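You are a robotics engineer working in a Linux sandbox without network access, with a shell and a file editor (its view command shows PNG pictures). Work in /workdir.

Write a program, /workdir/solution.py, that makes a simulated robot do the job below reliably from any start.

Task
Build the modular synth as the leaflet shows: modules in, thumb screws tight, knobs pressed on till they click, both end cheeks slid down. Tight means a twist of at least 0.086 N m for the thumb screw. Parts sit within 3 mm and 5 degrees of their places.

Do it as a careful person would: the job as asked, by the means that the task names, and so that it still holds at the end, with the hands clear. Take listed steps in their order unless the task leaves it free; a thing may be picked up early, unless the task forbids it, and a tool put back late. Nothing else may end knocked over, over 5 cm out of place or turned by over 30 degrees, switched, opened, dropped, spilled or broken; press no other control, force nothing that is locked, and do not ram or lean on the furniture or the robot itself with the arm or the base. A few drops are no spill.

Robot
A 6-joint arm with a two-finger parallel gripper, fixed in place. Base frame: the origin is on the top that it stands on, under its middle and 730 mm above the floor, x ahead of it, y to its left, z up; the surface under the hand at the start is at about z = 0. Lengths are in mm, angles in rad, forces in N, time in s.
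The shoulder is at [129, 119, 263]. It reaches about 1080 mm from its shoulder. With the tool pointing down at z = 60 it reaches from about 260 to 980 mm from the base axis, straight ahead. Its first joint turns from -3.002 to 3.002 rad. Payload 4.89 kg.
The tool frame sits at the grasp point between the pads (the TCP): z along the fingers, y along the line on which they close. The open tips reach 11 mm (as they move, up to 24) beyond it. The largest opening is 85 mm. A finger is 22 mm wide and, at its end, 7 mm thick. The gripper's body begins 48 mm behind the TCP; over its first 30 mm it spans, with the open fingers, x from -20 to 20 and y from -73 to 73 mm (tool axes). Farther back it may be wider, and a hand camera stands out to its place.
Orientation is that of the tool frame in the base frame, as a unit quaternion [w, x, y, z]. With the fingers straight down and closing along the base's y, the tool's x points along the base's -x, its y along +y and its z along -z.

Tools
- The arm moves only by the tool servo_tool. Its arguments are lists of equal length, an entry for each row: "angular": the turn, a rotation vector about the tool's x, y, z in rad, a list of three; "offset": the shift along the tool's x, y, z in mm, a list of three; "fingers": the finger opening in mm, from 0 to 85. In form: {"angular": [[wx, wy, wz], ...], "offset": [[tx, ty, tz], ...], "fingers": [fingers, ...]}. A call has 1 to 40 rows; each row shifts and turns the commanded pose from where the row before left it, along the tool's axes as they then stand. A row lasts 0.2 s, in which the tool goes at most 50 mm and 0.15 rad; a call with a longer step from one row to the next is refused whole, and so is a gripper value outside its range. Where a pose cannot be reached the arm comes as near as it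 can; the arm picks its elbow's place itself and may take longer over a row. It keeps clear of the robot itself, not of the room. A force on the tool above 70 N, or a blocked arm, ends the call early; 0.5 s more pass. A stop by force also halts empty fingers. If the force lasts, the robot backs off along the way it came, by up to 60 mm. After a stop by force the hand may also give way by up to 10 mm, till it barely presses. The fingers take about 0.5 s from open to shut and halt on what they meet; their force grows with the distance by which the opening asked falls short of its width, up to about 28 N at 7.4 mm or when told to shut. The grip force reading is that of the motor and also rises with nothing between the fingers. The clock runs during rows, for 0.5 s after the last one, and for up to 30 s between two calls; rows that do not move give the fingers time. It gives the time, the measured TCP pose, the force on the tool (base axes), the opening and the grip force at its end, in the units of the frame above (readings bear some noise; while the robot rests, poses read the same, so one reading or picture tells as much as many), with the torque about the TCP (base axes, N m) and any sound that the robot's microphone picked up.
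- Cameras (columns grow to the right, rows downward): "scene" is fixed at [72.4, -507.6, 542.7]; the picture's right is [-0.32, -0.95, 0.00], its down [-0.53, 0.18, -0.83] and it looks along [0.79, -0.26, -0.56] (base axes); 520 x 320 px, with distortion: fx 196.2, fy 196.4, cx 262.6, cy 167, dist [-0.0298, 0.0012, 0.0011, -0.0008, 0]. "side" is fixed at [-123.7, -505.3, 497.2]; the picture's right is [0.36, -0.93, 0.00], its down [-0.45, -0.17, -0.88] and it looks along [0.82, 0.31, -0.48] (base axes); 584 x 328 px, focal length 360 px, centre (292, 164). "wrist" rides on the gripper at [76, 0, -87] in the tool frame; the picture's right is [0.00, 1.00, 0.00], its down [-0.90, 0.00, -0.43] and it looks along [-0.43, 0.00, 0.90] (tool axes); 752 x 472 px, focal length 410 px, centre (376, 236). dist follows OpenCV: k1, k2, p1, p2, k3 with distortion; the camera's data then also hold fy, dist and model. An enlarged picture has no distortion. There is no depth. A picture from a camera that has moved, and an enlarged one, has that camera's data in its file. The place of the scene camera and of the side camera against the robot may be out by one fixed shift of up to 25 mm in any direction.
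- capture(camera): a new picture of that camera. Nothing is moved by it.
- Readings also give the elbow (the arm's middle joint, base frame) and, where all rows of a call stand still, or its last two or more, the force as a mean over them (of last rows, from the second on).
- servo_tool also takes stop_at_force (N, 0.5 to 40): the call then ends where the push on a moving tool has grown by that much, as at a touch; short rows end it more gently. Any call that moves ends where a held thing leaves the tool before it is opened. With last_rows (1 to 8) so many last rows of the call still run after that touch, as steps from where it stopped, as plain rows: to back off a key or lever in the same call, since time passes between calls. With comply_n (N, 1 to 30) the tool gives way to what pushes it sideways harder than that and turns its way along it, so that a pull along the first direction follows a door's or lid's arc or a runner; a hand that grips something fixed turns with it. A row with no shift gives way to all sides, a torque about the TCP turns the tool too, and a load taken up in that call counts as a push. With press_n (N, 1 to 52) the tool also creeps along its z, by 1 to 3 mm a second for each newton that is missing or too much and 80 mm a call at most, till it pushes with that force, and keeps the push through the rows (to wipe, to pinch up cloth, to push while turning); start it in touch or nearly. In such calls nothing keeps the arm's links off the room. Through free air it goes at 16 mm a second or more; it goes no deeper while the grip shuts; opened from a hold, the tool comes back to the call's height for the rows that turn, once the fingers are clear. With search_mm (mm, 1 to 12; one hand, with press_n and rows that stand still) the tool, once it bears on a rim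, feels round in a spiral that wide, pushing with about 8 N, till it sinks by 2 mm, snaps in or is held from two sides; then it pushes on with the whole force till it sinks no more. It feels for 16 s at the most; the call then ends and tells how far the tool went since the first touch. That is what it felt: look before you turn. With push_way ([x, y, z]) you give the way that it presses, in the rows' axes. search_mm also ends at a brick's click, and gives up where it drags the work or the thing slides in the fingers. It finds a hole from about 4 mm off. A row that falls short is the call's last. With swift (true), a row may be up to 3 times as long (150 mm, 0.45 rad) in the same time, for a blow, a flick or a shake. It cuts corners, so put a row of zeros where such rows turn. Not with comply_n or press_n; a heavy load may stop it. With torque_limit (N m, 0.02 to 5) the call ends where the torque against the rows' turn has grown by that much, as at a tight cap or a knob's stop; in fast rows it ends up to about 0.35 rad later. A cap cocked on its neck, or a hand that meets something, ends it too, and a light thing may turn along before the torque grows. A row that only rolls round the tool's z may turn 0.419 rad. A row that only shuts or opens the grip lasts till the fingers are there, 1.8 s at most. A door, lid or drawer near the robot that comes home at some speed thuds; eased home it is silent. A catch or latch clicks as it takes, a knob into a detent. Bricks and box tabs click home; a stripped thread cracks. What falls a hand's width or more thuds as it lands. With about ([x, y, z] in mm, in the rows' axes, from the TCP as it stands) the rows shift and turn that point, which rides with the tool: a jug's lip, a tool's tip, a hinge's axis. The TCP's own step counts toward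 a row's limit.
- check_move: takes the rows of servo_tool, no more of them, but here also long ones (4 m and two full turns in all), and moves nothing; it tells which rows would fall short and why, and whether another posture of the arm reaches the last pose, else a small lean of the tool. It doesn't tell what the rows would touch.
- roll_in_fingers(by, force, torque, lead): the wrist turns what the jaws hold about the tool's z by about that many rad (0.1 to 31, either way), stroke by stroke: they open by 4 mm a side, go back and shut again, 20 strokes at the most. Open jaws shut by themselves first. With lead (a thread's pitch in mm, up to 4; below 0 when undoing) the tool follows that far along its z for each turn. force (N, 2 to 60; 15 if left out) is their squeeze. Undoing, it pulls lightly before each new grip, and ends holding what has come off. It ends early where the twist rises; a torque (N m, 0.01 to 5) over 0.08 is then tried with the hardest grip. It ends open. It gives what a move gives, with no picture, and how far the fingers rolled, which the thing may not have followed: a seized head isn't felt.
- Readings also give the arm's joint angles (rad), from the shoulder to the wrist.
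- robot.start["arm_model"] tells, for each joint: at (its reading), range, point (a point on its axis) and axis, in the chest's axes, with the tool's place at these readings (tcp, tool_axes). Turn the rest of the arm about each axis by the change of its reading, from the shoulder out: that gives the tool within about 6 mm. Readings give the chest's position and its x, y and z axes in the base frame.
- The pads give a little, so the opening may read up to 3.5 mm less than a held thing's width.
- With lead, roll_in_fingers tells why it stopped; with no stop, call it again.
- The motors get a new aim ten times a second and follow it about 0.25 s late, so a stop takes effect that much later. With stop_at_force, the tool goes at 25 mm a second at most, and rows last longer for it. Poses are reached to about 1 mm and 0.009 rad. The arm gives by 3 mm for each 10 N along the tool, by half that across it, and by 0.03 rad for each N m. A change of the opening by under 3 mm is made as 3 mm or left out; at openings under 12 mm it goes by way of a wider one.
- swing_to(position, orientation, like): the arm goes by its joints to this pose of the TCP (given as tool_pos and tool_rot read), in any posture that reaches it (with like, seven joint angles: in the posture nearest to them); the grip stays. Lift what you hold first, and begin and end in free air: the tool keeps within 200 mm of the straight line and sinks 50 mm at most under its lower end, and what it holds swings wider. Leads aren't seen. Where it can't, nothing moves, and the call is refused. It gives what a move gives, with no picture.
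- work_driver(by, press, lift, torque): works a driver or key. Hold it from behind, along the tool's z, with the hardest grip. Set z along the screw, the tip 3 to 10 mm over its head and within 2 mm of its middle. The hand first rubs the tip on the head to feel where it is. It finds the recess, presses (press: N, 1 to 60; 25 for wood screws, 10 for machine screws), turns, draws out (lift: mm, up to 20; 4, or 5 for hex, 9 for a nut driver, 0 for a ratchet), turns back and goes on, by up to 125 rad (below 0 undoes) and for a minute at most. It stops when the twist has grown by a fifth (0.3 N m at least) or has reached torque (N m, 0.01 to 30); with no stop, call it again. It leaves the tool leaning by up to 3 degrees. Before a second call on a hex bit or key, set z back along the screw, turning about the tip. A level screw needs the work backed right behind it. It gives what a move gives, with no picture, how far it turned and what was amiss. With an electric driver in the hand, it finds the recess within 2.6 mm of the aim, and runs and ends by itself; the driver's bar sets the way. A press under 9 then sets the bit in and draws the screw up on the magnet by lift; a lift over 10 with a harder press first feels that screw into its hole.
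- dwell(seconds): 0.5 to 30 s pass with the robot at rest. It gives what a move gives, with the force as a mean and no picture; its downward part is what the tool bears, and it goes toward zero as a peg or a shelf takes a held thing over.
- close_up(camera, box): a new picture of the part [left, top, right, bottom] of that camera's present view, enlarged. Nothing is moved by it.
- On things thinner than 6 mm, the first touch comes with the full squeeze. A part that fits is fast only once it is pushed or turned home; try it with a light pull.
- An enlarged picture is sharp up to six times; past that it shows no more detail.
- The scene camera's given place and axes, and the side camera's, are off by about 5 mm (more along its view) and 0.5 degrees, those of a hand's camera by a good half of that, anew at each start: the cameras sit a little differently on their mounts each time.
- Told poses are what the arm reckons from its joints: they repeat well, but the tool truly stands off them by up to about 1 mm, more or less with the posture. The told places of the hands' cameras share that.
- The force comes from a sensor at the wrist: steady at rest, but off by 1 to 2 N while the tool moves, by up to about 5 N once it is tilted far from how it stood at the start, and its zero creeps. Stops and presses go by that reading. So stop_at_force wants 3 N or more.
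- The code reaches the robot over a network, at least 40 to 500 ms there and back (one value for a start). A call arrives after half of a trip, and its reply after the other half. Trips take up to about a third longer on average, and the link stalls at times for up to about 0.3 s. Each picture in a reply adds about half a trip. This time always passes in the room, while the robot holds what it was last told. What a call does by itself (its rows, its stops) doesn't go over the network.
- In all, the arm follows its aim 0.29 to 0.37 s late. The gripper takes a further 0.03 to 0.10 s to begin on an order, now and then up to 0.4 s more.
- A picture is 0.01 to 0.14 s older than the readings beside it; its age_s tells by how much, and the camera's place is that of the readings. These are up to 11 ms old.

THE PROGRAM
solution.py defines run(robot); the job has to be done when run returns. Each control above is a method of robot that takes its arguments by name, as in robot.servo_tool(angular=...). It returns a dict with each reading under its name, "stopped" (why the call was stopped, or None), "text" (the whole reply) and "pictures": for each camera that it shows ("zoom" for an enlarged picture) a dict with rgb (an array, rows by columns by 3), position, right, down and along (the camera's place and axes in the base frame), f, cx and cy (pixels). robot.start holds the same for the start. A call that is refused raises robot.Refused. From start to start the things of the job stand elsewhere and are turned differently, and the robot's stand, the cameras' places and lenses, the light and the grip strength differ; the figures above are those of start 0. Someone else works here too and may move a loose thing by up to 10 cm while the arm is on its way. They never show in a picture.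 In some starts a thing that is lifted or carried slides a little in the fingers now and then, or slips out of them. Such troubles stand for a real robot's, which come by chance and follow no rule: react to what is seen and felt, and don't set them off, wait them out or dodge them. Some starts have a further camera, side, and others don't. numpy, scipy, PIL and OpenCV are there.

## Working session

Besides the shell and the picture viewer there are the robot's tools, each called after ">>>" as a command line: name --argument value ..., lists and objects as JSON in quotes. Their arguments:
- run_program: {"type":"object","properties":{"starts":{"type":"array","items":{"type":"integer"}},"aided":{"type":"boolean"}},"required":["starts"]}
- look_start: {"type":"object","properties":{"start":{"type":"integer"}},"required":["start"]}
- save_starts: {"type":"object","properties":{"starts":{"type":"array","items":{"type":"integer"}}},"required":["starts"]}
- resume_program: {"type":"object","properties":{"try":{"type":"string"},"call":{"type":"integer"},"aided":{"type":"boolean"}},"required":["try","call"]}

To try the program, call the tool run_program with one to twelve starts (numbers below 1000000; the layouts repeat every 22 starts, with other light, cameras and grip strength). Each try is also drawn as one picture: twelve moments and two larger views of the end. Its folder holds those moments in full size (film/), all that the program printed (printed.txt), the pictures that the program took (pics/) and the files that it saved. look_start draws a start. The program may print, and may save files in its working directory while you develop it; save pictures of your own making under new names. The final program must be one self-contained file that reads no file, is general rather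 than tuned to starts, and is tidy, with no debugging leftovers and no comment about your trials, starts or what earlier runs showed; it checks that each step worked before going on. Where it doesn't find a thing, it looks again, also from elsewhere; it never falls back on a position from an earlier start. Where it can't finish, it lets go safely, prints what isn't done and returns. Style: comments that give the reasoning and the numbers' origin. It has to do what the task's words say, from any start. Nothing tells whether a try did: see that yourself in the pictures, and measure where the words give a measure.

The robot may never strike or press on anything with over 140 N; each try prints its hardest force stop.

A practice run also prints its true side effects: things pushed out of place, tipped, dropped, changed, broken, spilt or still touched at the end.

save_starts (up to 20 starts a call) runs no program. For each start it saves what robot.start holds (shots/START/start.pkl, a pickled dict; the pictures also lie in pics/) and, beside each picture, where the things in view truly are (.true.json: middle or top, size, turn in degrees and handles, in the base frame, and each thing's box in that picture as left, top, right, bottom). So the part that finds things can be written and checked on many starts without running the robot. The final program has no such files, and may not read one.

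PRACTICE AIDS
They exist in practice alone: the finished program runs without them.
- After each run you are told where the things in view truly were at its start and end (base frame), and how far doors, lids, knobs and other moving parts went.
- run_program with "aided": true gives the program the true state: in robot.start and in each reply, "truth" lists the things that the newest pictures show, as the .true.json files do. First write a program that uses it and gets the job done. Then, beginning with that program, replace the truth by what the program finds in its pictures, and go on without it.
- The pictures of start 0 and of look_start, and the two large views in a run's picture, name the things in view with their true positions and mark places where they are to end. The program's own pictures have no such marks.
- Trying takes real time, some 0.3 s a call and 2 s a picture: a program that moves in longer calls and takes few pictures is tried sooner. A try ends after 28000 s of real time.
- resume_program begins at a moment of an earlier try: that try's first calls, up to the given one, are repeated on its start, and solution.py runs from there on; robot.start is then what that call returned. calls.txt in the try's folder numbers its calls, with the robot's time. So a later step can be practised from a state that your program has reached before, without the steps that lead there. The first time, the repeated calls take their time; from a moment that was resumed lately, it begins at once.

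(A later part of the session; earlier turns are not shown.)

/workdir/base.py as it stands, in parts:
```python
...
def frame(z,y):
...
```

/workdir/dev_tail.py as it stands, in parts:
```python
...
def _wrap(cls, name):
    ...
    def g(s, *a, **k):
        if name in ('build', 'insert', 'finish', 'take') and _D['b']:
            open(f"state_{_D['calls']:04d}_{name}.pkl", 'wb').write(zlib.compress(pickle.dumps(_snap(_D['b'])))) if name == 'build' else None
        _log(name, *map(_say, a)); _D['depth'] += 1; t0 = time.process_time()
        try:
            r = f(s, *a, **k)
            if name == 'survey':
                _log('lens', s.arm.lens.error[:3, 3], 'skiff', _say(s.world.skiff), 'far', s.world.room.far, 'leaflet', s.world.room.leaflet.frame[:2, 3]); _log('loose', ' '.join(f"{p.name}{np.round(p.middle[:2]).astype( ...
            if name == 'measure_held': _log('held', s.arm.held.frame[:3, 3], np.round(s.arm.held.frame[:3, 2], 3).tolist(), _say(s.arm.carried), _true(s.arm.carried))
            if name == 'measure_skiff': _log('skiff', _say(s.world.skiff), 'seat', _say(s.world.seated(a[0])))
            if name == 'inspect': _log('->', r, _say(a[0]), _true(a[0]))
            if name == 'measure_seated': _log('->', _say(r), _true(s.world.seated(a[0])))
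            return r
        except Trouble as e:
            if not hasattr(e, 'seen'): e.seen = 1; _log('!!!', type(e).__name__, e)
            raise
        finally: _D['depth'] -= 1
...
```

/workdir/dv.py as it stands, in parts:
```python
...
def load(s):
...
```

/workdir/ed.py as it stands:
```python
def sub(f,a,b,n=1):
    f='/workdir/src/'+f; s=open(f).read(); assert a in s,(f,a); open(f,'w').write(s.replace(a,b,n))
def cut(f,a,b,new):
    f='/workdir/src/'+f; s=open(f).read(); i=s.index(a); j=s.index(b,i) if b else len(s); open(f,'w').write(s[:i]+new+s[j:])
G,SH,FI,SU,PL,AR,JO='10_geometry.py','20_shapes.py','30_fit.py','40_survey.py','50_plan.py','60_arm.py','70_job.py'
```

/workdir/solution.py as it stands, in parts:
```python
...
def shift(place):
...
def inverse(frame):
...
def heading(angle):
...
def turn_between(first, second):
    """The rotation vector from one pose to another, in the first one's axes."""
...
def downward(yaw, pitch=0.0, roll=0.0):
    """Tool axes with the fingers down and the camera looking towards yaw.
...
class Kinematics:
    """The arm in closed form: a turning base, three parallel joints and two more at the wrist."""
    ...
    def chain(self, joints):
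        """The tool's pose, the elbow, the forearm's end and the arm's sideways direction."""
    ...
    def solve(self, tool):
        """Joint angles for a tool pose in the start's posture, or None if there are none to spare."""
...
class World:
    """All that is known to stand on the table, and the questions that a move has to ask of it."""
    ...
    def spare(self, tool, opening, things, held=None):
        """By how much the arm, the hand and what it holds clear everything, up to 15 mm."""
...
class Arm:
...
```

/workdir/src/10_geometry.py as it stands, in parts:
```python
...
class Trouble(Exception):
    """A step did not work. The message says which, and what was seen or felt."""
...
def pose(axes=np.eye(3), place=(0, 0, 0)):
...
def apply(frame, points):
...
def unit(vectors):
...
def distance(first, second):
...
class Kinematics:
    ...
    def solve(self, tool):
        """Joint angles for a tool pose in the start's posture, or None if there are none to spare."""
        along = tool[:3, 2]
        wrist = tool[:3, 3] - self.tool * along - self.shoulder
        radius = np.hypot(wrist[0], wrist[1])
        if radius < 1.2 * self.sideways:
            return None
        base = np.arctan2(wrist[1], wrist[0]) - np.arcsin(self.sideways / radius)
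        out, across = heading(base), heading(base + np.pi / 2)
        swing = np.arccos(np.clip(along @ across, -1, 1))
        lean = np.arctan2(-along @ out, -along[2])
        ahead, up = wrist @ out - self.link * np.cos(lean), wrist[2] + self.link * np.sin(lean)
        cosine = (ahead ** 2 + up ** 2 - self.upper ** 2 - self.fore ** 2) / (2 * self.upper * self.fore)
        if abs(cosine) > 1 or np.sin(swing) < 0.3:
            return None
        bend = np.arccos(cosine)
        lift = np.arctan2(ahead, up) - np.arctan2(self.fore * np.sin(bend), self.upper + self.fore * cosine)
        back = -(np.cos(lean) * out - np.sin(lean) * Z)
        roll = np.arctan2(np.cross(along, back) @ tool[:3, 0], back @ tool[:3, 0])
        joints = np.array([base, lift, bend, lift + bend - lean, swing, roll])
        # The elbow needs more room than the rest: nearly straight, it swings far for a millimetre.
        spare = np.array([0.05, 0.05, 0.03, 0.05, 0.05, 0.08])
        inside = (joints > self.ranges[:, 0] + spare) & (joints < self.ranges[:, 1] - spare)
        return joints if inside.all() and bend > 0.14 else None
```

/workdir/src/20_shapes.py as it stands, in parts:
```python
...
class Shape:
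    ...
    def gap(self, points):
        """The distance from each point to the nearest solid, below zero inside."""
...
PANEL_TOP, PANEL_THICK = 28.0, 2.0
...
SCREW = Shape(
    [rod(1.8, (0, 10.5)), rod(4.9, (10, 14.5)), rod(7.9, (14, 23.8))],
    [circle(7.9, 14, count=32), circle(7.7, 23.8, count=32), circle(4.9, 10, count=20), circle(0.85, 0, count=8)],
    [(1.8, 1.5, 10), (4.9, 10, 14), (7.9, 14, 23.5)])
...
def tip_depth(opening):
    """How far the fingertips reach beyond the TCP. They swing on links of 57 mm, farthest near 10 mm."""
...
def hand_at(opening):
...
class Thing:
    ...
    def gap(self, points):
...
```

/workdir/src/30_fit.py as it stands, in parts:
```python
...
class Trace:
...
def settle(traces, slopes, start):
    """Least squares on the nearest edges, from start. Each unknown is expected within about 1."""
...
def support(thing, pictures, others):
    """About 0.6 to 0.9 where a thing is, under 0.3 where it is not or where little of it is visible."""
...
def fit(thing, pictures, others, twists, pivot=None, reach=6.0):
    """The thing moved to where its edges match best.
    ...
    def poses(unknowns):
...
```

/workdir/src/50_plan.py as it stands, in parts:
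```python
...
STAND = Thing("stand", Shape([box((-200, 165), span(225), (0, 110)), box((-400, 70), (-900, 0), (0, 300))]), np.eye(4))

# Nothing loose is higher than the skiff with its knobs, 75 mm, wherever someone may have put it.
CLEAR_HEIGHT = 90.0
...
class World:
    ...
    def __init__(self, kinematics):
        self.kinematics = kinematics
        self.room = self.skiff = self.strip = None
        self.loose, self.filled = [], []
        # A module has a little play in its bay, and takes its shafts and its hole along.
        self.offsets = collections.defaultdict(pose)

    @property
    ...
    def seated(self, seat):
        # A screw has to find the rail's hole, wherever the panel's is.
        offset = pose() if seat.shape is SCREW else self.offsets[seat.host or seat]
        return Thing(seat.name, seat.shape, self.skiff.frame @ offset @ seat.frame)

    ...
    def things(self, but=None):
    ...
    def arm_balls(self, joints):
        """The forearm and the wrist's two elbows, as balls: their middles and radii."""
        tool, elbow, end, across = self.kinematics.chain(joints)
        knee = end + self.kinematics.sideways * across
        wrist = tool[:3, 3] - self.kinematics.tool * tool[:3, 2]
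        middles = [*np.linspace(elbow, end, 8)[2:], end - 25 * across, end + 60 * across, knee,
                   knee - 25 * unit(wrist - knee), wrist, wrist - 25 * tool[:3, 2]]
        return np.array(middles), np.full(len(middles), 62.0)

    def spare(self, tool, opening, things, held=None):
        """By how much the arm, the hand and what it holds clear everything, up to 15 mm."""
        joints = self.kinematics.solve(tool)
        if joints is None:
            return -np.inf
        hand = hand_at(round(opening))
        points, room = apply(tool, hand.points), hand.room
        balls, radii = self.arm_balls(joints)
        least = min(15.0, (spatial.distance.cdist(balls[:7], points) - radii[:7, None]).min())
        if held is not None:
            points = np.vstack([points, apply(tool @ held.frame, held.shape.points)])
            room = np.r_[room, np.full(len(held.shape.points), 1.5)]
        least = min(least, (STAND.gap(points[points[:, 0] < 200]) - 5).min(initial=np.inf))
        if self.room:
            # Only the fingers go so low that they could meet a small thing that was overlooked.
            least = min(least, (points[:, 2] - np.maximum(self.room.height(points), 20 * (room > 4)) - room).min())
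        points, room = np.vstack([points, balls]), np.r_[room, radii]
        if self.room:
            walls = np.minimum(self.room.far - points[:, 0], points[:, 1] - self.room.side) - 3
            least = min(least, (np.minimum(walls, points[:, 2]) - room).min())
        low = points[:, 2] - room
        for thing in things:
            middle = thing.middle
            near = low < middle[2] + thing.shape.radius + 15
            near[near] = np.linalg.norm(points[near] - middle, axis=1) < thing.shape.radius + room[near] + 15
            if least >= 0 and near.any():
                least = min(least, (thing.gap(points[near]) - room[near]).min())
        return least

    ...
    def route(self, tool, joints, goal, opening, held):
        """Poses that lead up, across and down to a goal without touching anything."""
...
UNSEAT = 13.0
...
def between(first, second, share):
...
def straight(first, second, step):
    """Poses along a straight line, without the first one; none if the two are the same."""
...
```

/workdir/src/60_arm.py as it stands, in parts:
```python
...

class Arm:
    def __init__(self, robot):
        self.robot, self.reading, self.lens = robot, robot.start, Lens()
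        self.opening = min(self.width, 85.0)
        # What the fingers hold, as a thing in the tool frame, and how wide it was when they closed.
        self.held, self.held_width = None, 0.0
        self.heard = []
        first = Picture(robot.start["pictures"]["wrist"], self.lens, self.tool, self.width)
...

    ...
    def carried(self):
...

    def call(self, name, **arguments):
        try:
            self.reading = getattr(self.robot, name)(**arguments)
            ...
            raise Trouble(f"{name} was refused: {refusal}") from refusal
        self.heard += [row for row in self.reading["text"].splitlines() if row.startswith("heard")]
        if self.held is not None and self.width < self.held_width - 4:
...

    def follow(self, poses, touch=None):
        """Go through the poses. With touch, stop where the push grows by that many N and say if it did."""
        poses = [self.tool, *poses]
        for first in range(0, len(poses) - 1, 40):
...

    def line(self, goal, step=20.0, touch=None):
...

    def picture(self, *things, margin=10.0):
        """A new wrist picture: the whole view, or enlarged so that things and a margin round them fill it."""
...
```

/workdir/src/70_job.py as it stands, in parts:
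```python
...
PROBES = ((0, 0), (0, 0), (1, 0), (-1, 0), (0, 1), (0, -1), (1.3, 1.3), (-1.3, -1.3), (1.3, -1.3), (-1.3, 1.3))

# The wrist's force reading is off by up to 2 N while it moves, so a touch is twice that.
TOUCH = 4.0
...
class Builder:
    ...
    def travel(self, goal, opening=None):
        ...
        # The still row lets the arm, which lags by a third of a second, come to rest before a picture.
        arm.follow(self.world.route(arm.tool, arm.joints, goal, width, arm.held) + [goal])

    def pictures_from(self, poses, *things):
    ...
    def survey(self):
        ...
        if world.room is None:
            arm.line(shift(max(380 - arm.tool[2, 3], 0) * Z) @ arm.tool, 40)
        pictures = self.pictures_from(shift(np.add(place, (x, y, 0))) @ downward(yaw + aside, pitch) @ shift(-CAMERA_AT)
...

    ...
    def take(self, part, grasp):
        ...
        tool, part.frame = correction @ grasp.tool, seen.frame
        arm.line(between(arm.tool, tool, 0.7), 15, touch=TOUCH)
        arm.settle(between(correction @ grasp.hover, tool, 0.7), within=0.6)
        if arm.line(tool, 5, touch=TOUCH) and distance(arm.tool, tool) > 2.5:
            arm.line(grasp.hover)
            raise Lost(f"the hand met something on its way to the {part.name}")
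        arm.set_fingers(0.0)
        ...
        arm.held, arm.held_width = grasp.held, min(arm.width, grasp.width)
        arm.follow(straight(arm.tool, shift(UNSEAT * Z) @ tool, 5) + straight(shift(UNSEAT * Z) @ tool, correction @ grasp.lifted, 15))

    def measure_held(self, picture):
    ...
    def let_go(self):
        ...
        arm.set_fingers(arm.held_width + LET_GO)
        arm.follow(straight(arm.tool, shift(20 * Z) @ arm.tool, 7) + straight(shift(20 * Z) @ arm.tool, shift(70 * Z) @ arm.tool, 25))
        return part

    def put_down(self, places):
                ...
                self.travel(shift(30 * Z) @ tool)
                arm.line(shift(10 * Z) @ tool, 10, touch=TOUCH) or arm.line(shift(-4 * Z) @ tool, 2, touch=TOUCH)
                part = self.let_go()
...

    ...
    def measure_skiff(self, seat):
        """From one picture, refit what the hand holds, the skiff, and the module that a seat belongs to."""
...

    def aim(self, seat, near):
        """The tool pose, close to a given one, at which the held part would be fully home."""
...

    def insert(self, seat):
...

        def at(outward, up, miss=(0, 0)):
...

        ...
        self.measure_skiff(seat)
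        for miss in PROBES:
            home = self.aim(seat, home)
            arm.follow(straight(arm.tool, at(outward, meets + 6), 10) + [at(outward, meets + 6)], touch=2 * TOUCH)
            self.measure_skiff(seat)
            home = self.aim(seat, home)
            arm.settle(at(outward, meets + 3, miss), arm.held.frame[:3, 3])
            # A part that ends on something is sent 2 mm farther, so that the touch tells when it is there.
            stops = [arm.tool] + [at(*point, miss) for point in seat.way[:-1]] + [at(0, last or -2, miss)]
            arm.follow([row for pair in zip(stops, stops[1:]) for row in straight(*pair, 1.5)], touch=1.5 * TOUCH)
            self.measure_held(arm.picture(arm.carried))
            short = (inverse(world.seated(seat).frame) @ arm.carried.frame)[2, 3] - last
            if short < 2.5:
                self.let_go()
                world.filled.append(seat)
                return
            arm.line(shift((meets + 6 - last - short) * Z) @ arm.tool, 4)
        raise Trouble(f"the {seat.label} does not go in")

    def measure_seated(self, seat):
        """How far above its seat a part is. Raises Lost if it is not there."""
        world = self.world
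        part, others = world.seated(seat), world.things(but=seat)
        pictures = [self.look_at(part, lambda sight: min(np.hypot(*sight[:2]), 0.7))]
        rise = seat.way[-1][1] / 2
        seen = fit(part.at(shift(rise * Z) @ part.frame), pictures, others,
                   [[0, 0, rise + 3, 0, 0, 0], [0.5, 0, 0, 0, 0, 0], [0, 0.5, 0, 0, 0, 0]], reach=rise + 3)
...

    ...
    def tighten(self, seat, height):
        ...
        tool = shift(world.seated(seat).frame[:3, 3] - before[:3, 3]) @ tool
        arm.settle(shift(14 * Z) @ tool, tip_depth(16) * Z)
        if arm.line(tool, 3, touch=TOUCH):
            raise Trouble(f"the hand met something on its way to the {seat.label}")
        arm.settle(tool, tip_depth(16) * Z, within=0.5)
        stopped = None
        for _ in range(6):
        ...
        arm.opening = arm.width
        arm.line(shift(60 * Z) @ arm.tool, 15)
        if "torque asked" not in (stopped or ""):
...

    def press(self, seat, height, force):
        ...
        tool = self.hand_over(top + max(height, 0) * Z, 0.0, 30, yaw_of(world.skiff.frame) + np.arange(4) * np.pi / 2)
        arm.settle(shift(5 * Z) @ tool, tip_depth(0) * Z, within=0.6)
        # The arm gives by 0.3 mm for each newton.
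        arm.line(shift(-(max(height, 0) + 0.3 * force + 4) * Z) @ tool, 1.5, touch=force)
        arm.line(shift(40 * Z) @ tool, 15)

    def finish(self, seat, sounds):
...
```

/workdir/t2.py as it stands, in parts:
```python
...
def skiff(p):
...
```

>>> resume_program --try "014_start0" --call 304

```text
start 0: the program ran to its end; ended at 605 s after 2 calls; force stops 0; side effects: none; picture: runs/017_start0/film.png
truly, at the start (base frame, mm): synth skiff middle [651.0, -166.0, 30.0], turned 157.0 degrees; oscillator module middle [449.0, -241.0, 24.0], turned 171.0 degrees; filter module middle [975.0, -212.0, 24.0], turned 107.0 degrees; envelope module middle [345.0, -206.0, 24.0], turned 7.0 degrees; amplifier module middle [843.0, -278.0, 24.0], turned -175.0 degrees; wooden end cheek middle [853.0, -409.0, 28.0], turned -99.0 degrees; wooden end cheek middle [436.0, -386.0, 28.0], turned -91.0 degrees; thumb screw middle [872.0, -26.0, 8.0], turned -110.0 degrees; thumb screw middle [688.0, -321.0, 8.0], turned 61.0 degrees; thumb screw middle [336.0, -329.0, 8.0], turned -150.0 degrees; thumb screw middle [482.0, -422.0, 8.0], turned -5.0 degrees; red knob middle [943.0, -291.0, 9.0], turned -23.0 degrees; red knob middle [484.0, -341.0, 9.0], turned 9.0 degrees; yellow knob middle [819.0, -22.0, 9.0], turned 63.0 degrees; yellow knob middle [428.0, -47.0, 9.0], turned 39.0 degrees; blue knob middle [289.0, -411.0, 9.0], turned -99.0 degrees
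truly, at the end (base frame, mm): synth skiff middle [650.0, -167.0, 30.0], turned 157.0 degrees; oscillator module middle [721.0, -198.0, 50.0], turned 157.0 degrees; filter module middle [673.0, -177.0, 50.0], turned 156.0 degrees; envelope module middle [627.0, -157.0, 50.0], turned 157.0 degrees; amplifier module middle [580.0, -136.0, 50.0], turned 156.0 degrees; wooden end cheek middle [853.0, -409.0, 28.0], turned -99.0 degrees; wooden end cheek middle [436.0, -386.0, 28.0], turned -91.0 degrees; thumb screw middle [559.0, 39.0, 8.0], turned -116.0 degrees; thumb screw middle [336.0, -329.0, 8.0], turned -150.0 degrees; thumb screw middle [482.0, -422.0, 8.0], turned -5.0 degrees; red knob middle [943.0, -291.0, 9.0], turned -23.0 degrees; red knob middle [484.0, -341.0, 9.0], turned 9.0 degrees; yellow knob middle [819.0, -22.0, 9.0], turned 63.0 degrees; yellow knob middle [428.0, -47.0, 9.0], turned 39.0 degrees; blue knob middle [289.0, -411.0, 9.0], turned -99.0 degrees; white knob middle [977.0, -379.0, 9.0], turned -115.0 degrees
```

```bash
cd /workdir && cut -c1-1200 runs/017_start0/log.txt
```

```text
t: 604.1
tool_pos: [501.6, 35.8, 178.7]
tool_rot: [-0.011, 0.892, 0.025, 0.451]
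force: [-0.1, 0.1, -1.8]
moment: [0.09, -0.21, -0.03]
gripper_width: 32.5
grasp_force: 0.1
joint angles: [-0.466, 0.518, 0.0, 2.793, 4.178, 1.161, 2.812]
elbow: [251.1, -88.1, 632.0]
out of reach, approached as far as the arm can: row 28 (row 28: the arm would meet the robot's body; short by 16.0 mm and 0.0 rad)
joints allow a turn about the tool's z of: [0.0, -5.76]
chest position: [0.1, -0.1, 263.1]
chest axes: [[1.0, 0.0, 0.0], [0.0, 1.0, 0.0], [0.0, 0.0, 1.0]]
{'stopped': None, 'text': "would fall short: row 5, 6, 7, 8 (row 5: the arm would meet the robot's body; short by 9.0 mm and 0.0 rad; no clear posture reaches the last pose from here; it does with the tool turned by [0.122, -0.175, 0.157] rad about the base axes)", 'would fall short': "row 5, 6, 7, 8 (row 5: the arm would meet the robot's body; short by 9.0 mm and 0.0 rad; no clear posture reaches the last pose from here; it does with the tool turned by [0.122, -0.175, 0.157] rad about the base axes)", 'pictures': {}}
```

```bash
cd /workdir && cat > x4.py <<'EOF'
import glob
src=''.join(open(f).read() for f in sorted(glob.glob('/workdir/src/*.py')))
src+='''
import pickle
def run(robot):
    K=Kinematics(robot.start); arm=Arm(robot); W=World(K); rng=np.random.default_rng(1); out=[]
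    while len(out)<700:
        r=rng.uniform(230,650) if len(out)%5 else rng.uniform(650,1050); a=rng.uniform(-1.1,.2)
        tool=shift((*(r*heading(a))[:2],rng.uniform(20,200) if len(out)%4 else rng.uniform(200,420)))@downward(rng.uniform(-np.pi,np.pi),rng.uniform(-1,1))
        j=K.solve(tool)
        if j is None or W.spare(tool,40,[])<0: continue
        P=[K.chain(q)[0] for q in np.linspace(arm.joints,j,21)]; P[0]=arm.tool; pr=list(zip(P,P[1:]))
        try: c=robot.check_move(angular=[turn_between(*p).tolist() for p in pr],offset=[(inverse(a)@b)[:3,3].tolist() for a,b in pr],fingers=[40.]*len(pr))["text"]
        except robot.Refused as e: c="REFUSED "+str(e)
        out.append((tool,j,c))
    pickle.dump(out,open("reach.pkl","wb"))
'''
open('solution.py','w').write(src)
EOF
python x4.py
```

```text
(no output)
```

>>> run_program --starts '[0]'

```text
start 0: the program ran to its end; ended at 78 s after 700 calls; force stops 0; side effects: none; picture: runs/018_start0/film.png
truly, at the start (base frame, mm): synth skiff middle [651.0, -166.0, 30.0], turned 157.0 degrees; oscillator module middle [449.0, -241.0, 24.0], turned 171.0 degrees; filter module middle [975.0, -212.0, 24.0], turned 107.0 degrees; envelope module middle [345.0, -206.0, 24.0], turned 7.0 degrees; amplifier module middle [843.0, -278.0, 24.0], turned -175.0 degrees; wooden end cheek middle [853.0, -409.0, 28.0], turned -99.0 degrees; wooden end cheek middle [436.0, -386.0, 28.0], turned -91.0 degrees; thumb screw middle [872.0, -26.0, 8.0], turned -110.0 degrees; thumb screw middle [688.0, -321.0, 8.0], turned 61.0 degrees; thumb screw middle [336.0, -329.0, 8.0], turned -150.0 degrees; thumb screw middle [482.0, -422.0, 8.0], turned -5.0 degrees; red knob middle [943.0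, -291.0, 9.0], turned -23.0 degrees; red knob middle [484.0, -341.0, 9.0], turned 9.0 degrees; yellow knob middle [819.0, -22.0, 9.0], turned 63.0 degrees; yellow knob middle [428.0, -47.0, 9.0], turned 39.0 degrees; blue knob middle [289.0, -411.0, 9.0], turned -99.0 degrees
truly, at the end (base frame, mm): synth skiff middle [651.0, -166.0, 30.0], turned 157.0 degrees; oscillator module middle [449.0, -241.0, 24.0], turned 171.0 degrees; filter module middle [975.0, -212.0, 24.0], turned 107.0 degrees; envelope module middle [345.0, -206.0, 24.0], turned 7.0 degrees; amplifier module middle [843.0, -278.0, 24.0], turned -175.0 degrees; wooden end cheek middle [853.0, -409.0, 28.0], turned -99.0 degrees; wooden end cheek middle [436.0, -386.0, 28.0], turned -91.0 degrees; thumb screw middle [872.0, -26.0, 8.0], turned -110.0 degrees; thumb screw middle [688.0, -321.0, 8.0], turned 61.0 degrees; thumb screw middle [336.0, -329.0, 8.0], turned -150.0 degrees; thumb screw middle [482.0, -422.0, 8.0], turned -5.0 degrees; red knob middle [943.0, -291.0, 9.0], turned -23.0 degrees; red knob middle [484.0, -341.0, 9.0], turned 9.0 degrees; yellow knob middle [819.0, -22.0, 9.0], turned 63.0 degrees; yellow knob middle [428.0, -47.0, 9.0], turned 39.0 degrees; blue knob middle [289.0, -411.0, 9.0], turned -99.0 degrees
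```

```bash
cd /workdir && cp runs/018_start0/reach.pkl data/ && python -c "
import pickle,re,collections,numpy as np
np.set_printoptions(precision=2,suppress=True,linewidth=200)
o=pickle.load(open('data/reach.pkl','rb'))
print(collections.Counter(re.sub(r'[-0-9., ]+',' ',c)[:110] for _,_,c in o).most_common(12))
bad=[(j,c) for t,j,c in o if 'short' in c and 'no row' not in c]
print(len(bad))
for j,c in sorted(bad,key=lambda x:x[0][2])[:25]: print(j,c[:90])
print(np.percentile([j[2] for t,j,c in o],[50,80,90,95,100]))
"
```

```text
[('every row is in reach', 672), ("would fall short: row (row : the arm would meet the robot's body; short by mm and rad; no clear posture reache", 26), ("would fall short: row (row : the arm would meet the robot's body; short by mm and rad; another posture of the ", 2)]
28
[-1.87 -0.29  2.08  1.18  1.59 -0.02] would fall short: row 20 (row 20: the arm would meet the robot's body; short by 6.0 mm and
[-1.13  0.9   2.38  4.09  1.81 -2.92] would fall short: row 20 (row 20: the arm would meet the robot's body; short by 4.0 mm and
[-1.42  0.99  2.47  4.26  1.39 -0.17] would fall short: row 18, 19, 20 (row 18: the arm would meet the robot's body; short by 11
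[-1.02 -0.42  2.53  1.35  1.2  -2.78] would fall short: row 19, 20 (row 19: the arm would meet the robot's body; short by 12.0 m
[-0.98  0.96  2.56  4.05  2.27 -2.31] would fall short: row 19, 20 (row 19: the arm would meet the robot's body; short by 6.0 mm
[-1.84 -0.67  2.56  1.51  1.28 -2.52] would fall short: row 19, 20 (row 19: the arm would meet the robot's body; short by 3.0 mm
[-1.27 -0.34  2.57  1.41  1.27 -2.87] would fall short: row 19, 20 (row 19: the arm would meet the robot's body; short by 11.0 m
[-0.67  1.14  2.59  4.46  2.17 -2.58] would fall short: row 20 (row 20: the arm would meet the robot's body; short by 20.0 mm an
[-0.92  0.94  2.6   4.26  1.47 -0.12] would fall short: row 20 (row 20: the arm would meet the robot's body; short by 9.0 mm and
[-2.21 -0.73  2.67  1.03  1.27  0.22] would fall short: row 14, 15, 16, 17, 18, 19, 20 (row 14: the arm would meet the robot's b
[-1.82 -0.85  2.69  1.09  1.3   0.28] would fall short: row 14, 15, 16, 17, 18, 19, 20 (row 14: the arm would meet the robot's b
[-0.67  1.24  2.73  4.61  0.84  2.41] would fall short: row 17, 18, 19, 20 (row 17: the arm would meet the robot's body; short b
[-1.22 -0.54  2.75  1.8   1.24  0.65] would fall short: row 20 (row 20: the arm would meet the robot's body; short by 5.0 mm and
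[-1.14  0.36  2.79  3.56  1.45  2.88] would fall short: row 20 (row 20: the arm would meet the robot's body; short by 3.0 mm and
[-0.61 -0.78  2.79  2.35  1.67 -2.87] would fall short: row 20 (row 20: the arm would meet the robot's body; short by 7.0 mm and
[-1.44 -0.47  2.79  2.27  1.51 -2.21] would fall short: row 20 (row 20: the arm would meet the robot's body; short by 6.0 mm and
[-1.87 -0.04  2.8   2.16  1.07  0.62] would fall short: row 20 (row 20: the arm would meet the robot's body; short by 3.0 mm and
[-1.55 -0.5   2.8   1.98  1.28  0.72] would fall short: row 20 (row 20: the arm would meet the robot's body; short by 8.0 mm and
[-1.53  0.52  2.8   3.69  1.51 -0.16] would fall short: row 20 (row 20: the arm would meet the robot's body; short by 10.0 mm an
[-1.76  0.22  2.81  3.18  0.94  1.82] would fall short: row 20 (row 20: the arm would meet the robot's body; short by 6.0 mm and
[-1.04 -0.54  2.81  2.35  1.6  -2.84] would fall short: row 20 (row 20: the arm would meet the robot's body; short by 13.0 mm an
[-0.94 -0.59  2.81  2.24  1.55  2.16] would fall short: row 20 (row 20: the arm would meet the robot's body; short by 14.0 mm an
[-1.06  0.25  2.81  2.76  1.64  2.93] would fall short: row 20 (row 20: the arm would meet the robot's body; short by 13.0 mm an
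[-1.71  0.17  2.82  2.83  0.66 -1.78] would fall short: row 20 (row 20: the arm would meet the robot's body; short by 6.0 mm and
[-1.55 -0.87  2.82  1.99  1.48 -1.25] would fall short: row 19, 20 (row 19: the arm would meet the robot's body; short by 5.0 mm
[2.11 2.47 2.65 2.72 2.83]
```

```bash
cd /workdir && cat > t10.py <<'EOF'
from dv import *
o=pickle.load(open('data/reach.pkl','rb')); st=pickle.load(open('shots/0/start.pkl','rb')); K=Kinematics(st); W=World(K)
print(K.shoulder,K.upper,K.fore,K.link,K.sideways,K.tool, K.ranges.T)
def seg(P,a,b):
    t=np.clip((P-a)@(b-a)/((b-a)@(b-a)),0,1); return np.linalg.norm(P-a-t[:,None]*(b-a),axis=1)
rows=[]
for t,j,c in o:
    tool,elbow,end,across=K.chain(j); P=apply(tool,hand_at(40).points); B,_=W.arm_balls(j); B=B[6:]
    f=[j[2]]
    for off in (138,):
        f+=[seg(P,K.shoulder+off*across,elbow+off*across).min(),seg(B,K.shoulder+off*across,elbow+off*across).min()]
    f+=[seg(P,np.zeros(3),K.shoulder).min(),seg(B,np.zeros(3),K.shoulder).min(),seg(P,elbow,end).min()]
    rows.append(f+['short' in c])
R=np.array(rows,float); bad=R[:,-1]>0
print(R[bad][np.argsort(R[bad,0])]); 
g=R[~bad]
for k in range(1,6): print(k,np.sort(g[g[:,0]<2.76,k])[:8])
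EOF
python t10.py
```

```text
[ 60.1  -0.1 263.1] 424.9742418741244 391.99620288034015 100.02280829764085 134.03947891362802 242.03384669830356 [[-2.97 -1.66  0.03 -1.15 -2.97 -3.05]
 [ 2.97  1.95  2.86  4.76  2.97  3.05]]
[[  2.08 191.11 326.88 217.71 415.59 133.71   1.  ]
 [  2.38 290.71 233.97 378.2  291.72 116.87   1.  ]
 [  2.47 252.76 198.56 346.84 238.22 132.29   1.  ]
 [  2.53  63.79 214.66 165.92 248.15 150.98   1.  ]
 [  2.56 238.19 204.95 298.33 217.47  96.81   1.  ]
 [  2.56  75.53 203.15 163.74 237.87 146.89   1.  ]
 [  2.57  68.25 202.95 151.61 234.99 147.26   1.  ]
 [  2.59 194.04 157.8  270.14 194.15  84.18   1.  ]
 [  2.6  230.6  168.67 308.62 205.31 127.96   1.  ]
 [  2.67   5.8  172.48 114.96 194.77 147.08   1.  ]
 [  2.69   6.72 170.17 112.31 186.77 146.23   1.  ]
 [  2.73 137.   110.23 261.61 133.55 148.49   1.  ]
 [  2.75  85.11 135.79 166.15 164.98 148.74   1.  ]
 [  2.79 208.29 118.2  255.84 149.73 139.35   1.  ]
 [  2.79 139.66 112.56 180.2  148.71 130.3    1.  ]
 [  2.79 134.5  112.99 174.35 148.22 137.54   1.  ]
 [  2.8  131.49 112.08 197.89 145.66 156.35   1.  ]
 [  2.8   98.11 114.2  167.6  144.72 147.08   1.  ]
 [  2.8  201.13 114.19 235.05 141.79 136.69   1.  ]
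 [  2.81 198.6  105.96 253.78 142.53 161.74   1.  ]
 [  2.81 132.42 106.21 178.98 141.91 133.34   1.  ]
 [  2.81 123.51 106.27 164.37 140.51 134.87   1.  ]
 [  2.81 174.12 101.64 191.06 139.81 131.41   1.  ]
 [  2.82 187.64  99.93 246.75 138.07 173.05   1.  ]
 [  2.82  82.5  106.43 114.43 136.3  138.46   1.  ]
 [  2.83 189.    96.61 191.71 134.18 114.44   1.  ]
 [  2.83 145.05  96.29 181.31 132.95 136.39   1.  ]
 [  2.83 189.46 100.26 249.68 132.74 158.69   1.  ]]
1 [ 80.57  89.98  91.77  99.52 102.59 106.31 113.85 116.29]
2 [122.42 122.44 125.55 126.28 129.98 130.55 131.37 132.6 ]
3 [109.93 124.92 138.41 148.73 151.24 156.34 157.34 158.7 ]
4 [160.61 161.3  161.53 164.48 164.79 168.24 169.65 170.39]
5 [63.77 64.86 65.94 66.99 67.63 69.89 73.05 73.4 ]
```

```bash
cd /workdir && cat >> t10.py <<'EOF'
print('----')
rows=[]
for t,j,c in o:
    tool,elbow,end,across=K.chain(j); P=apply(tool,hand_at(40).points); B,_=W.arm_balls(j)
    if j[2]<2.7 and seg(P,K.shoulder+138*across,elbow+138*across).min()>95:
        rows.append((STAND.gap(B).min(), STAND.gap(P).min(),'short' in c))
        if 'short' in c: print(j,tool[:3,3],end,B[8],B[-2],rows[-1])
R=np.array(rows); print(R[np.argsort(R[:,0])][:14])
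EOF
python t10.py | sed -n '/----/,$p'
```

```text
----
[-0.98  0.96  2.56  4.05  2.27 -2.31] [ 257.2  -329.87   31.93] [ 174.09 -168.73  141.5 ] [285.14 -93.66 141.5 ] [ 333.48 -165.17  192.03] (np.float64(31.50080660527351), np.float64(60.77783619330499), True)
[-1.42  0.99  2.47  4.26  1.39 -0.17] [ 306.93 -442.54   30.91] [  95.18 -230.93  123.66] [ 227.7  -210.79  123.66] [ 238.11 -279.28  195.81] (np.float64(0.4672361697170686), np.float64(94.65424160672777), True)
[-1.87 -0.29  2.08  1.18  1.59 -0.02] [ 124.56 -233.84  330.6 ] [ -16.09 -248.38  586.58] [ 112.06 -287.7   586.58] [  87.91 -366.4   529.76] (np.float64(230.45773790588714), np.float64(26.165422922163057), True)
[-0.67  1.14  2.59  4.46  2.17 -2.58] [ 354.41 -238.35   33.03] [ 193.27 -106.5   114.37] [276.93  -1.78 114.37] [334.94 -48.12 181.4 ] (np.float64(13.393534201407778), np.float64(114.98176501194644), True)
[-0.92  0.94  2.6   4.26  1.47 -0.12] [ 445.53 -240.75   37.11] [ 176.84 -151.91  151.62] [283.09 -70.2  151.62] [ 328.84 -129.69  217.75] (np.float64(41.61705141996464), np.float64(160.02066751052922), True)
[-1.13  0.9   2.38  4.09  1.81 -2.92] [ 349.34 -439.51   50.76] [ 179.02 -254.77  139.64] [ 300.47 -198.06  139.64] [ 329.56 -260.35  212.29] (np.float64(44.28575490933144), np.float64(155.97789944234307), True)
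[[-84.44  31.07   0.  ]
 [-55.16  65.99   0.  ]
 [-48.38  97.62   0.  ]
 [-43.49  61.66   0.  ]
 [-41.32  44.63   0.  ]
 [-34.08  33.3    0.  ]
 [-28.35   6.03   0.  ]
 [-28.21  51.44   0.  ]
 [-21.41 148.29   0.  ]
 [-14.39 153.2    0.  ]
 [ -7.52 131.95   0.  ]
 [ -6.73  70.75   0.  ]
 [ -2.74 135.99   0.  ]
 [ -0.23 176.71   0.  ]]
```

```bash
cd /workdir
cat > e1.py <<'EOF'
from ed import *
sub(G,'''        # The elbow needs more room than the rest: nearly straight, it swings far for a millimetre.
        spare = np.array([0.05, 0.05, 0.03, 0.05, 0.05, 0.08])
        inside = (joints > self.ranges[:, 0] + spare) & (joints < self.ranges[:, 1] - spare)
        return joints if inside.all() and bend > 0.14 else None
''','''        # The elbow needs more room than the rest: nearly straight, it swings far for a millimetre, and
        # folded, it brings the wrist against the shoulder.
        spare = np.array([0.05, 0.05, 0.13, 0.05, 0.05, 0.08])
        inside = (joints > self.ranges[:, 0] + spare) & (joints < self.ranges[:, 1] - spare)
        return joints if inside.all() else None
''')
sub(PL,'''        self.loose, self.filled = [], []
''','''        self.loose, self.filled = [], []
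        # Tool poses that the arm failed to get to, whatever was in the way.
        self.barred = []
''')
sub(PL,'''        """The forearm and the wrist's two elbows, as balls: their middles and radii."""
        tool, elbow, end, across = self.kinematics.chain(joints)
        knee = end + self.kinematics.sideways * across
        wrist = tool[:3, 3] - self.kinematics.tool * tool[:3, 2]
        middles = [*np.linspace(elbow, end, 8)[2:], end - 25 * across, end + 60 * across, knee,
                   knee - 25 * unit(wrist - knee), wrist, wrist - 25 * tool[:3, 2]]
        return np.array(middles), np.full(len(middles), 62.0)
''','''        """The middles of balls that stand for the upper arm, the forearm and the wrist's two elbows."""
        tool, elbow, end, across = self.kinematics.chain(joints)
        aside = self.kinematics.sideways * across
        knee, wrist = end + aside, tool[:3, 3] - self.kinematics.tool * tool[:3, 2]
        return (np.linspace(self.kinematics.shoulder, elbow, 8) + aside,
                np.array([*np.linspace(elbow, end, 8)[2:], end - 25 * across]),
                np.array([end + 60 * across, knee, knee - 25 * unit(wrist - knee), wrist, wrist - 25 * tool[:3, 2]]))
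''')
sub(PL,'''        if joints is None:
            return -np.inf
        hand = hand_at(round(opening))
        points, room = apply(tool, hand.points), hand.room
        balls, radii = self.arm_balls(joints)
        least = min(15.0, (spatial.distance.cdist(balls[:7], points) - radii[:7, None]).min())
''','''        if joints is None or any(distance(tool, bad) < 20 and np.linalg.norm(turn_between(tool, bad)) < 0.2 for bad in self.barred):
            return -np.inf
        hand = hand_at(round(opening))
        points, room = apply(tool, hand.points), hand.room
        upper, fore, wrist = self.arm_balls(joints)
        balls = np.vstack([fore, wrist])
        least = min(15.0, spatial.distance.cdist(upper, points).min() - 1.5 * BALL,
                    spatial.distance.cdist(fore, points).min() - BALL, STAND.gap(balls).min() - BALL)
''')
sub(PL,'np.r_[room, radii]','np.r_[room, np.full(len(balls), BALL)]')
sub(PL,'''# Nothing loose is higher''','''# The arm's joint housings are about 115 mm thick; this radius keeps a little room round them.
BALL = 62.0

# Nothing loose is higher''')
sub(AR,'''        self.opening = min(self.width, 85.0)
''','''        # Rows count from the commanded pose, which the arm only follows in steps of 1 mm. Keeping
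        # track of it stops those steps from adding up.
        self.aimed, self.opening = self.tool, min(self.width, 85.0)
''')
sub(AR,'''    def call(self, name, **arguments):
''','''    def call(self, name, aimed=None, **arguments):
''')
sub(AR,'''        self.heard += [''','''        arrived = aimed is not None and not self.reading["stopped"] and "out of reach" not in self.reading["text"]
        self.aimed = aimed if arrived else self.tool
        self.heard += [''')
cut(AR,'        poses = [self.tool, *poses]','    def picture','''        poses = [self.aimed, *poses]
        for first in range(0, len(poses) - 1, 40):
            pairs = list(zip(poses[first:first + 40], poses[first + 1:]))
            stopped = self.call(
                "servo_tool", pairs[-1][1], angular=[turn_between(*pair).tolist() for pair in pairs],
                offset=[(inverse(here) @ there)[:3, 3].tolist() for here, there in pairs],
                fingers=[float(self.opening)] * len(pairs), **({"stop_at_force": touch} if touch else {}))
            if stopped and touch:
                return True
            if stopped:
                raise Blocked(f"a move was stopped: {stopped}")
        if distance(self.tool, poses[-1]) > 12:
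            self.aimed = self.tool
            raise Blocked("a move fell short")
        return False

    def along(self, *goals, step=20.0, touch=None):
        """Go in straight lines through the goals, by step mm a row."""
        legs = zip([self.aimed, *goals], goals)
        return self.follow([row for leg in legs for row in straight(*leg, step)] + [goals[-1]], touch)

    def rise(self, height, step=20.0):
        self.along(shift(height * Z) @ self.aimed, step=step)

    def set_fingers(self, opening):
        self.opening = opening
        self.follow([self.aimed] * 3)

''')
sub(AR,'''class Arm:''','''class Blocked(Trouble):
    """The arm did not get to where it was sent."""


class Arm:''')
sub(JO,'''        arm.follow(self.world.route(arm.tool, arm.joints, goal, width, arm.held) + [goal])
''','''        try:
            arm.follow(self.world.route(arm.aimed, arm.joints, goal, width, arm.held) + [goal])
        except Blocked:
            self.world.barred.append(goal)
            raise
''')
sub(JO,"arm.line(shift(max(380 - arm.tool[2, 3], 0) * Z) @ arm.tool, 40)","arm.rise(max(380 - arm.tool[2, 3], 0), 40)")
sub(JO,'''        arm.line(between(arm.tool, tool, 0.7), 15, touch=TOUCH)
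        arm.settle(between(correction @ grasp.hover, tool, 0.7), within=0.6)
        if arm.line(tool, 5, touch=TOUCH) and distance(arm.tool, tool) > 2.5:
            arm.line(grasp.hover)
''','''        if arm.along(between(correction @ grasp.hover, tool, 0.5), tool, step=5, touch=TOUCH) and distance(arm.tool, tool) > 2.5:
            arm.along(grasp.hover)
''')
sub(JO,"            arm.line(grasp.hover)\n","            arm.along(grasp.hover)\n")
sub(JO,"arm.follow(straight(arm.tool, shift(UNSEAT * Z) @ tool, 5) + straight(shift(UNSEAT * Z) @ tool, correction @ grasp.lifted, 15))","arm.along(shift(UNSEAT * Z) @ tool, correction @ grasp.lifted, step=12)")
sub(JO,"arm.follow(straight(arm.tool, shift(20 * Z) @ arm.tool, 7) + straight(shift(20 * Z) @ arm.tool, shift(70 * Z) @ arm.tool, 25))","arm.rise(70, 12)")
sub(JO,"arm.line(shift(10 * Z) @ tool, 10, touch=TOUCH) or arm.line(shift(-4 * Z) @ tool, 2, touch=TOUCH)","arm.along(shift(-4 * Z) @ tool, step=2, touch=TOUCH)")
cut(JO,'''        for miss in PROBES:''','    def measure_seated','''        for miss in PROBES:
            home = self.aim(seat, home)
            if seat.shape is SCREW:
                arm.along(at(BESIDE, meets + 5), step=10, touch=2 * TOUCH)
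                if not arm.along(at(BESIDE, meets - 4), step=1.5, touch=TOUCH):
                    raise Trouble("the screw's tip does not find the panel")
                self.measure_hole(seat)
            else:
                arm.along(at(outward, meets + 5), step=10, touch=2 * TOUCH)
                self.measure_skiff(seat)
            home = self.aim(seat, home)
            # A part that ends on something is sent 2 mm farther, so that the touch tells when it is there.
            stops = [at(*point, miss) for point in [(outward, meets + 3), *seat.way[:-1], (0, last or -2)]]
            arm.along(*[shift(3 * Z) @ arm.aimed] * (seat.shape is SCREW), stops[0], step=4)
            arm.along(*stops[1:], step=1.5, touch=1.5 * TOUCH)
            self.measure_held(arm.picture(arm.carried))
            short = (inverse(world.seated(seat).frame) @ arm.carried.frame)[2, 3] - last
            if short < 2.5:
                self.let_go()
                world.filled.append(seat)
                return
            arm.rise(meets + 5 - last - short, 4)
        raise Trouble(f"the {seat.label} does not go in")

''')
sub(JO,'''    def aim(self, seat, near):''','''    def measure_hole(self, seat):
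        """Refit the skiff while the screw's tip rests on the panel beside its hole.

        The camera sees a held screw at a flat slant, at which height and distance cannot be told apart.
        With the tip and the hole in one plane, a picture gives the step between them all the same.
        """
        arm, world = self.arm, self.world
        picture = arm.picture(arm.carried, margin=12)
        self.measure_held(picture)
        module, tip = world.seated(seat.host), arm.carried.frame[:3, 3]
        sight, above = tip - picture.eye, apply(inverse(module.frame), tip)[2] - PANEL_TOP
        if abs(above) > 2.5:
            raise Trouble(f"the screw's tip met something {above:.0f} mm above the panel")
        guess = module.at(shift(above * sight / sight[2]) @ module.frame)
        seen = fit(guess, [picture], world.things(but=seat.host), [[2, 0, 0, 0, 0, 0], [0, 2, 0, 0, 0, 0]], reach=2)
        support(seen, [picture], [])
        world.skiff = world.skiff.at(shift(seen.middle - module.middle) @ world.skiff.frame)

    def aim(self, seat, near):''')
sub(JO,'''# The wrist's force''','''# A screw's tip feels for the panel this far along the rail from its hole.
BESIDE = 7.0

# The wrist's force''')
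sub(JO,'''        arm.settle(shift(14 * Z) @ tool, tip_depth(16) * Z)
        if arm.line(tool, 3, touch=TOUCH):
''','''        if arm.along(shift(20 * Z) @ tool, tool, step=4, touch=TOUCH):
''')
sub(JO,'''        arm.settle(tool, tip_depth(16) * Z, within=0.5)
''','')
sub(JO,"arm.line(shift(60 * Z) @ arm.tool, 15)","arm.rise(60, 15)")
sub(JO,'''        arm.settle(shift(5 * Z) @ tool, tip_depth(0) * Z, within=0.6)
''','''        arm.along(shift(4 * Z) @ tool, step=8, touch=TOUCH)
''')
sub(JO,'''        arm.line(shift(-(max(height, 0) + 0.3 * force + 4) * Z) @ tool, 1.5, touch=force)
        arm.line(shift(40 * Z) @ tool, 15)
''','''        arm.along(shift(-(max(height, 0) + 0.3 * force + 4) * Z) @ tool, step=1.5, touch=force)
        arm.along(shift(40 * Z) @ tool, step=15)
''')
sub(PL,'''        # A screw has to find the rail's hole, wherever the panel's is.
        offset = pose() if seat.shape is SCREW else self.offsets[seat.host or seat]
''','''        # A screw has to pass both the panel's hole and the rail's.
        offset = between(pose(), self.offsets[seat.host or seat], 0.5 if seat.shape is SCREW else 1)
''')
EOF
python e1.py; grep -n "arm.line\|settle(" src/7*.py; sed -i "s/if name == 'measure_skiff':/if name in ('measure_skiff', 'measure_hole'):/" dev_tail.py; python build.py state=data/st0_121.pkl; python t7.py 0 1 2 3 4 6 7 8 9 10 11 12
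```

```text
0 osc:0 fil:12 env:0 amp:0 scr:54 scr:12e>54(6s) scr:45>54(6s) scr:35 red:0 red:12 yel:0 yel:0 blu:12 blu:25a>0(7s) whi:24 whi:0 che:0 che:0 24
1 osc:0 fil:37a>0(5s) env:0 amp:0 scr:35 scr:35 scr:24>54(7s) scr:54 red:0 red:[cheek 24>]45a>0(11s) yel:0 yel:0 blu:0 blu:0 whi:0 whi:0 che:0 che:0 30
2 osc:0 fil:54 env:24 amp:0 scr:14ae>54(6s) scr:45 scr:35 scr:45 red:0 red:0 yel:0 yel:0 blu:0 blu:0 whi:36a>0(6s) whi:0 che:0 che:0 18
3 osc:0 fil:24 env:0 amp:0 scr:35 scr:45NOROUTE scr:0>54(7s) scr:24>54(8s) red:0 red:0 yel:0 yel:35 blu:12 blu:0 whi:45 whi:0 che:35a>0(5s) che:0 25
4 osc:0 fil:0 env:0 amp:0 scr:54 scr:35 scr:54>54(5s) scr:37a>54(5s) red:0 red:0 yel:24 yel:0 blu:24 blu:0 whi:0 whi:0 che:0 che:0 16
6 osc:0 fil:54a>0(5s) env:35a>0(5s) amp:0 scr:24>54(5s) scr:24e>54(6s) scr:45>54(5s) scr:35>54(5s) red:35 red:0 yel:0 yel:0 blu:0 blu:0 whi:0 whi:0 che:0 che:0 37
7 osc:0 fil:0 env:0 amp:0 scr:24a>54(5s) scr:54 scr:45 scr:24>54(5s) red:0 red:37a>0(5s) yel:0 yel:0 blu:0 blu:12 whi:0 whi:0 che:12 che:0 21
8 osc:0 fil:12 env:12 amp:0 scr:24>35(5s) scr:54 scr:24>35(6s) scr:35>35(6s) red:0 red:35 yel:24 yel:0 blu:0 blu:0 whi:0 whi:0 che:0 che:0 22
9 osc:0 fil:0 env:45a>0(6s) amp:0 scr:0 scr:24>45(5s) scr:24>45(5s) scr:24>45(5s) red:12 red:12 yel:0 yel:24 blu:12 blu:0 whi:0 whi:14a>0(9s) che:0 che:0 35
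10 osc:0 fil:24 env:0 amp:35 scr:0 scr:45>54(5s) scr:54>54(5s) scr:12e>54(6s) red:0 red:0 yel:0 yel:35 blu:0 blu:0 whi:0 whi:0 che:0 che:0 23
11 osc:0 fil:0 env:35 amp:0 scr:54 scr:24>54(6s) scr:35 scr:35e>54(5s) red:0 red:24 yel:0 yel:0 blu:24 blu:12 whi:0 whi:24 che:0 che:0 16
12 osc:0 fil:0 env:45a>0(6s) amp:0 scr:12>54(5s) scr:54 scr:45 scr:35 red:35 red:0 yel:0 yel:0 blu:12 blu:12 whi:24 whi:0 che:0 che:0 17
```

>>> resume_program --try "012_start0" --call 120 --aided true

```text
start 0: the program ran to its end; ended at 1853 s after 569 calls; force stops 0; side effects: ms cheek1 is still touched; picture: runs/019_start0/film.png
truly, at the start (base frame, mm): synth skiff middle [651.0, -166.0, 30.0], turned 157.0 degrees; oscillator module middle [449.0, -241.0, 24.0], turned 171.0 degrees; filter module middle [975.0, -212.0, 24.0], turned 107.0 degrees; envelope module middle [345.0, -206.0, 24.0], turned 7.0 degrees; amplifier module middle [843.0, -278.0, 24.0], turned -175.0 degrees; wooden end cheek middle [853.0, -409.0, 28.0], turned -99.0 degrees; wooden end cheek middle [436.0, -386.0, 28.0], turned -91.0 degrees; thumb screw middle [872.0, -26.0, 8.0], turned -110.0 degrees; thumb screw middle [688.0, -321.0, 8.0], turned 61.0 degrees; thumb screw middle [336.0, -329.0, 8.0], turned -150.0 degrees; thumb screw middle [482.0, -422.0, 8.0], turned -5.0 degrees; red knob middle [943.0, -291.0, 9.0], turned -23.0 degrees; red knob middle [484.0, -341.0, 9.0], turned 9.0 degrees; yellow knob middle [819.0, -22.0, 9.0], turned 63.0 degrees; yellow knob middle [428.0, -47.0, 9.0], turned 39.0 degrees; blue knob middle [289.0, -411.0, 9.0], turned -99.0 degrees
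truly, at the end (base frame, mm): synth skiff middle [649.0, -167.0, 30.0], turned 156.0 degrees; oscillator module middle [720.0, -199.0, 50.0], turned 156.0 degrees; filter module middle [672.0, -178.0, 50.0], turned 155.0 degrees; envelope module middle [625.0, -157.0, 50.0], turned 156.0 degrees; amplifier module middle [579.0, -136.0, 50.0], turned 156.0 degrees; wooden end cheek middle [751.0, -219.0, 90.0], turned -24.0 degrees; wooden end cheek middle [436.0, -386.0, 28.0], turned -91.0 degrees; thumb screw middle [695.0, -252.0, 56.0], turned -139.0 degrees; thumb screw middle [601.0, -210.0, 56.0], turned -126.0 degrees; thumb screw middle [648.0, -231.0, 56.0], turned -106.0 degrees; thumb screw middle [554.0, -189.0, 56.0], turned -147.0 degrees; red knob middle [710.0, -221.0, 66.0], turned 73.0 degrees; red knob middle [730.0, -176.0, 66.0], turned -31.0 degrees; yellow knob middle [682.0, -155.0, 66.0], turned -36.0 degrees; yellow knob middle [661.0, -201.0, 66.0], turned -46.0 degrees; blue knob middle [636.0, -134.0, 66.0], turned -81.0 degrees
thumb screw of the amplifier: no screw was found that the hand can get at
left cheek: no cheek was found that the hand can get at
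left cheek: no cheek was found that the hand can get at
left cheek: no cheek was found that the hand can get at
left cheek: the left cheek does not go in
the left cheek failed 4 times
Not done: left cheek, right cheek
calls 569 pics 188 t 1853 real 2492 cpu 91
```

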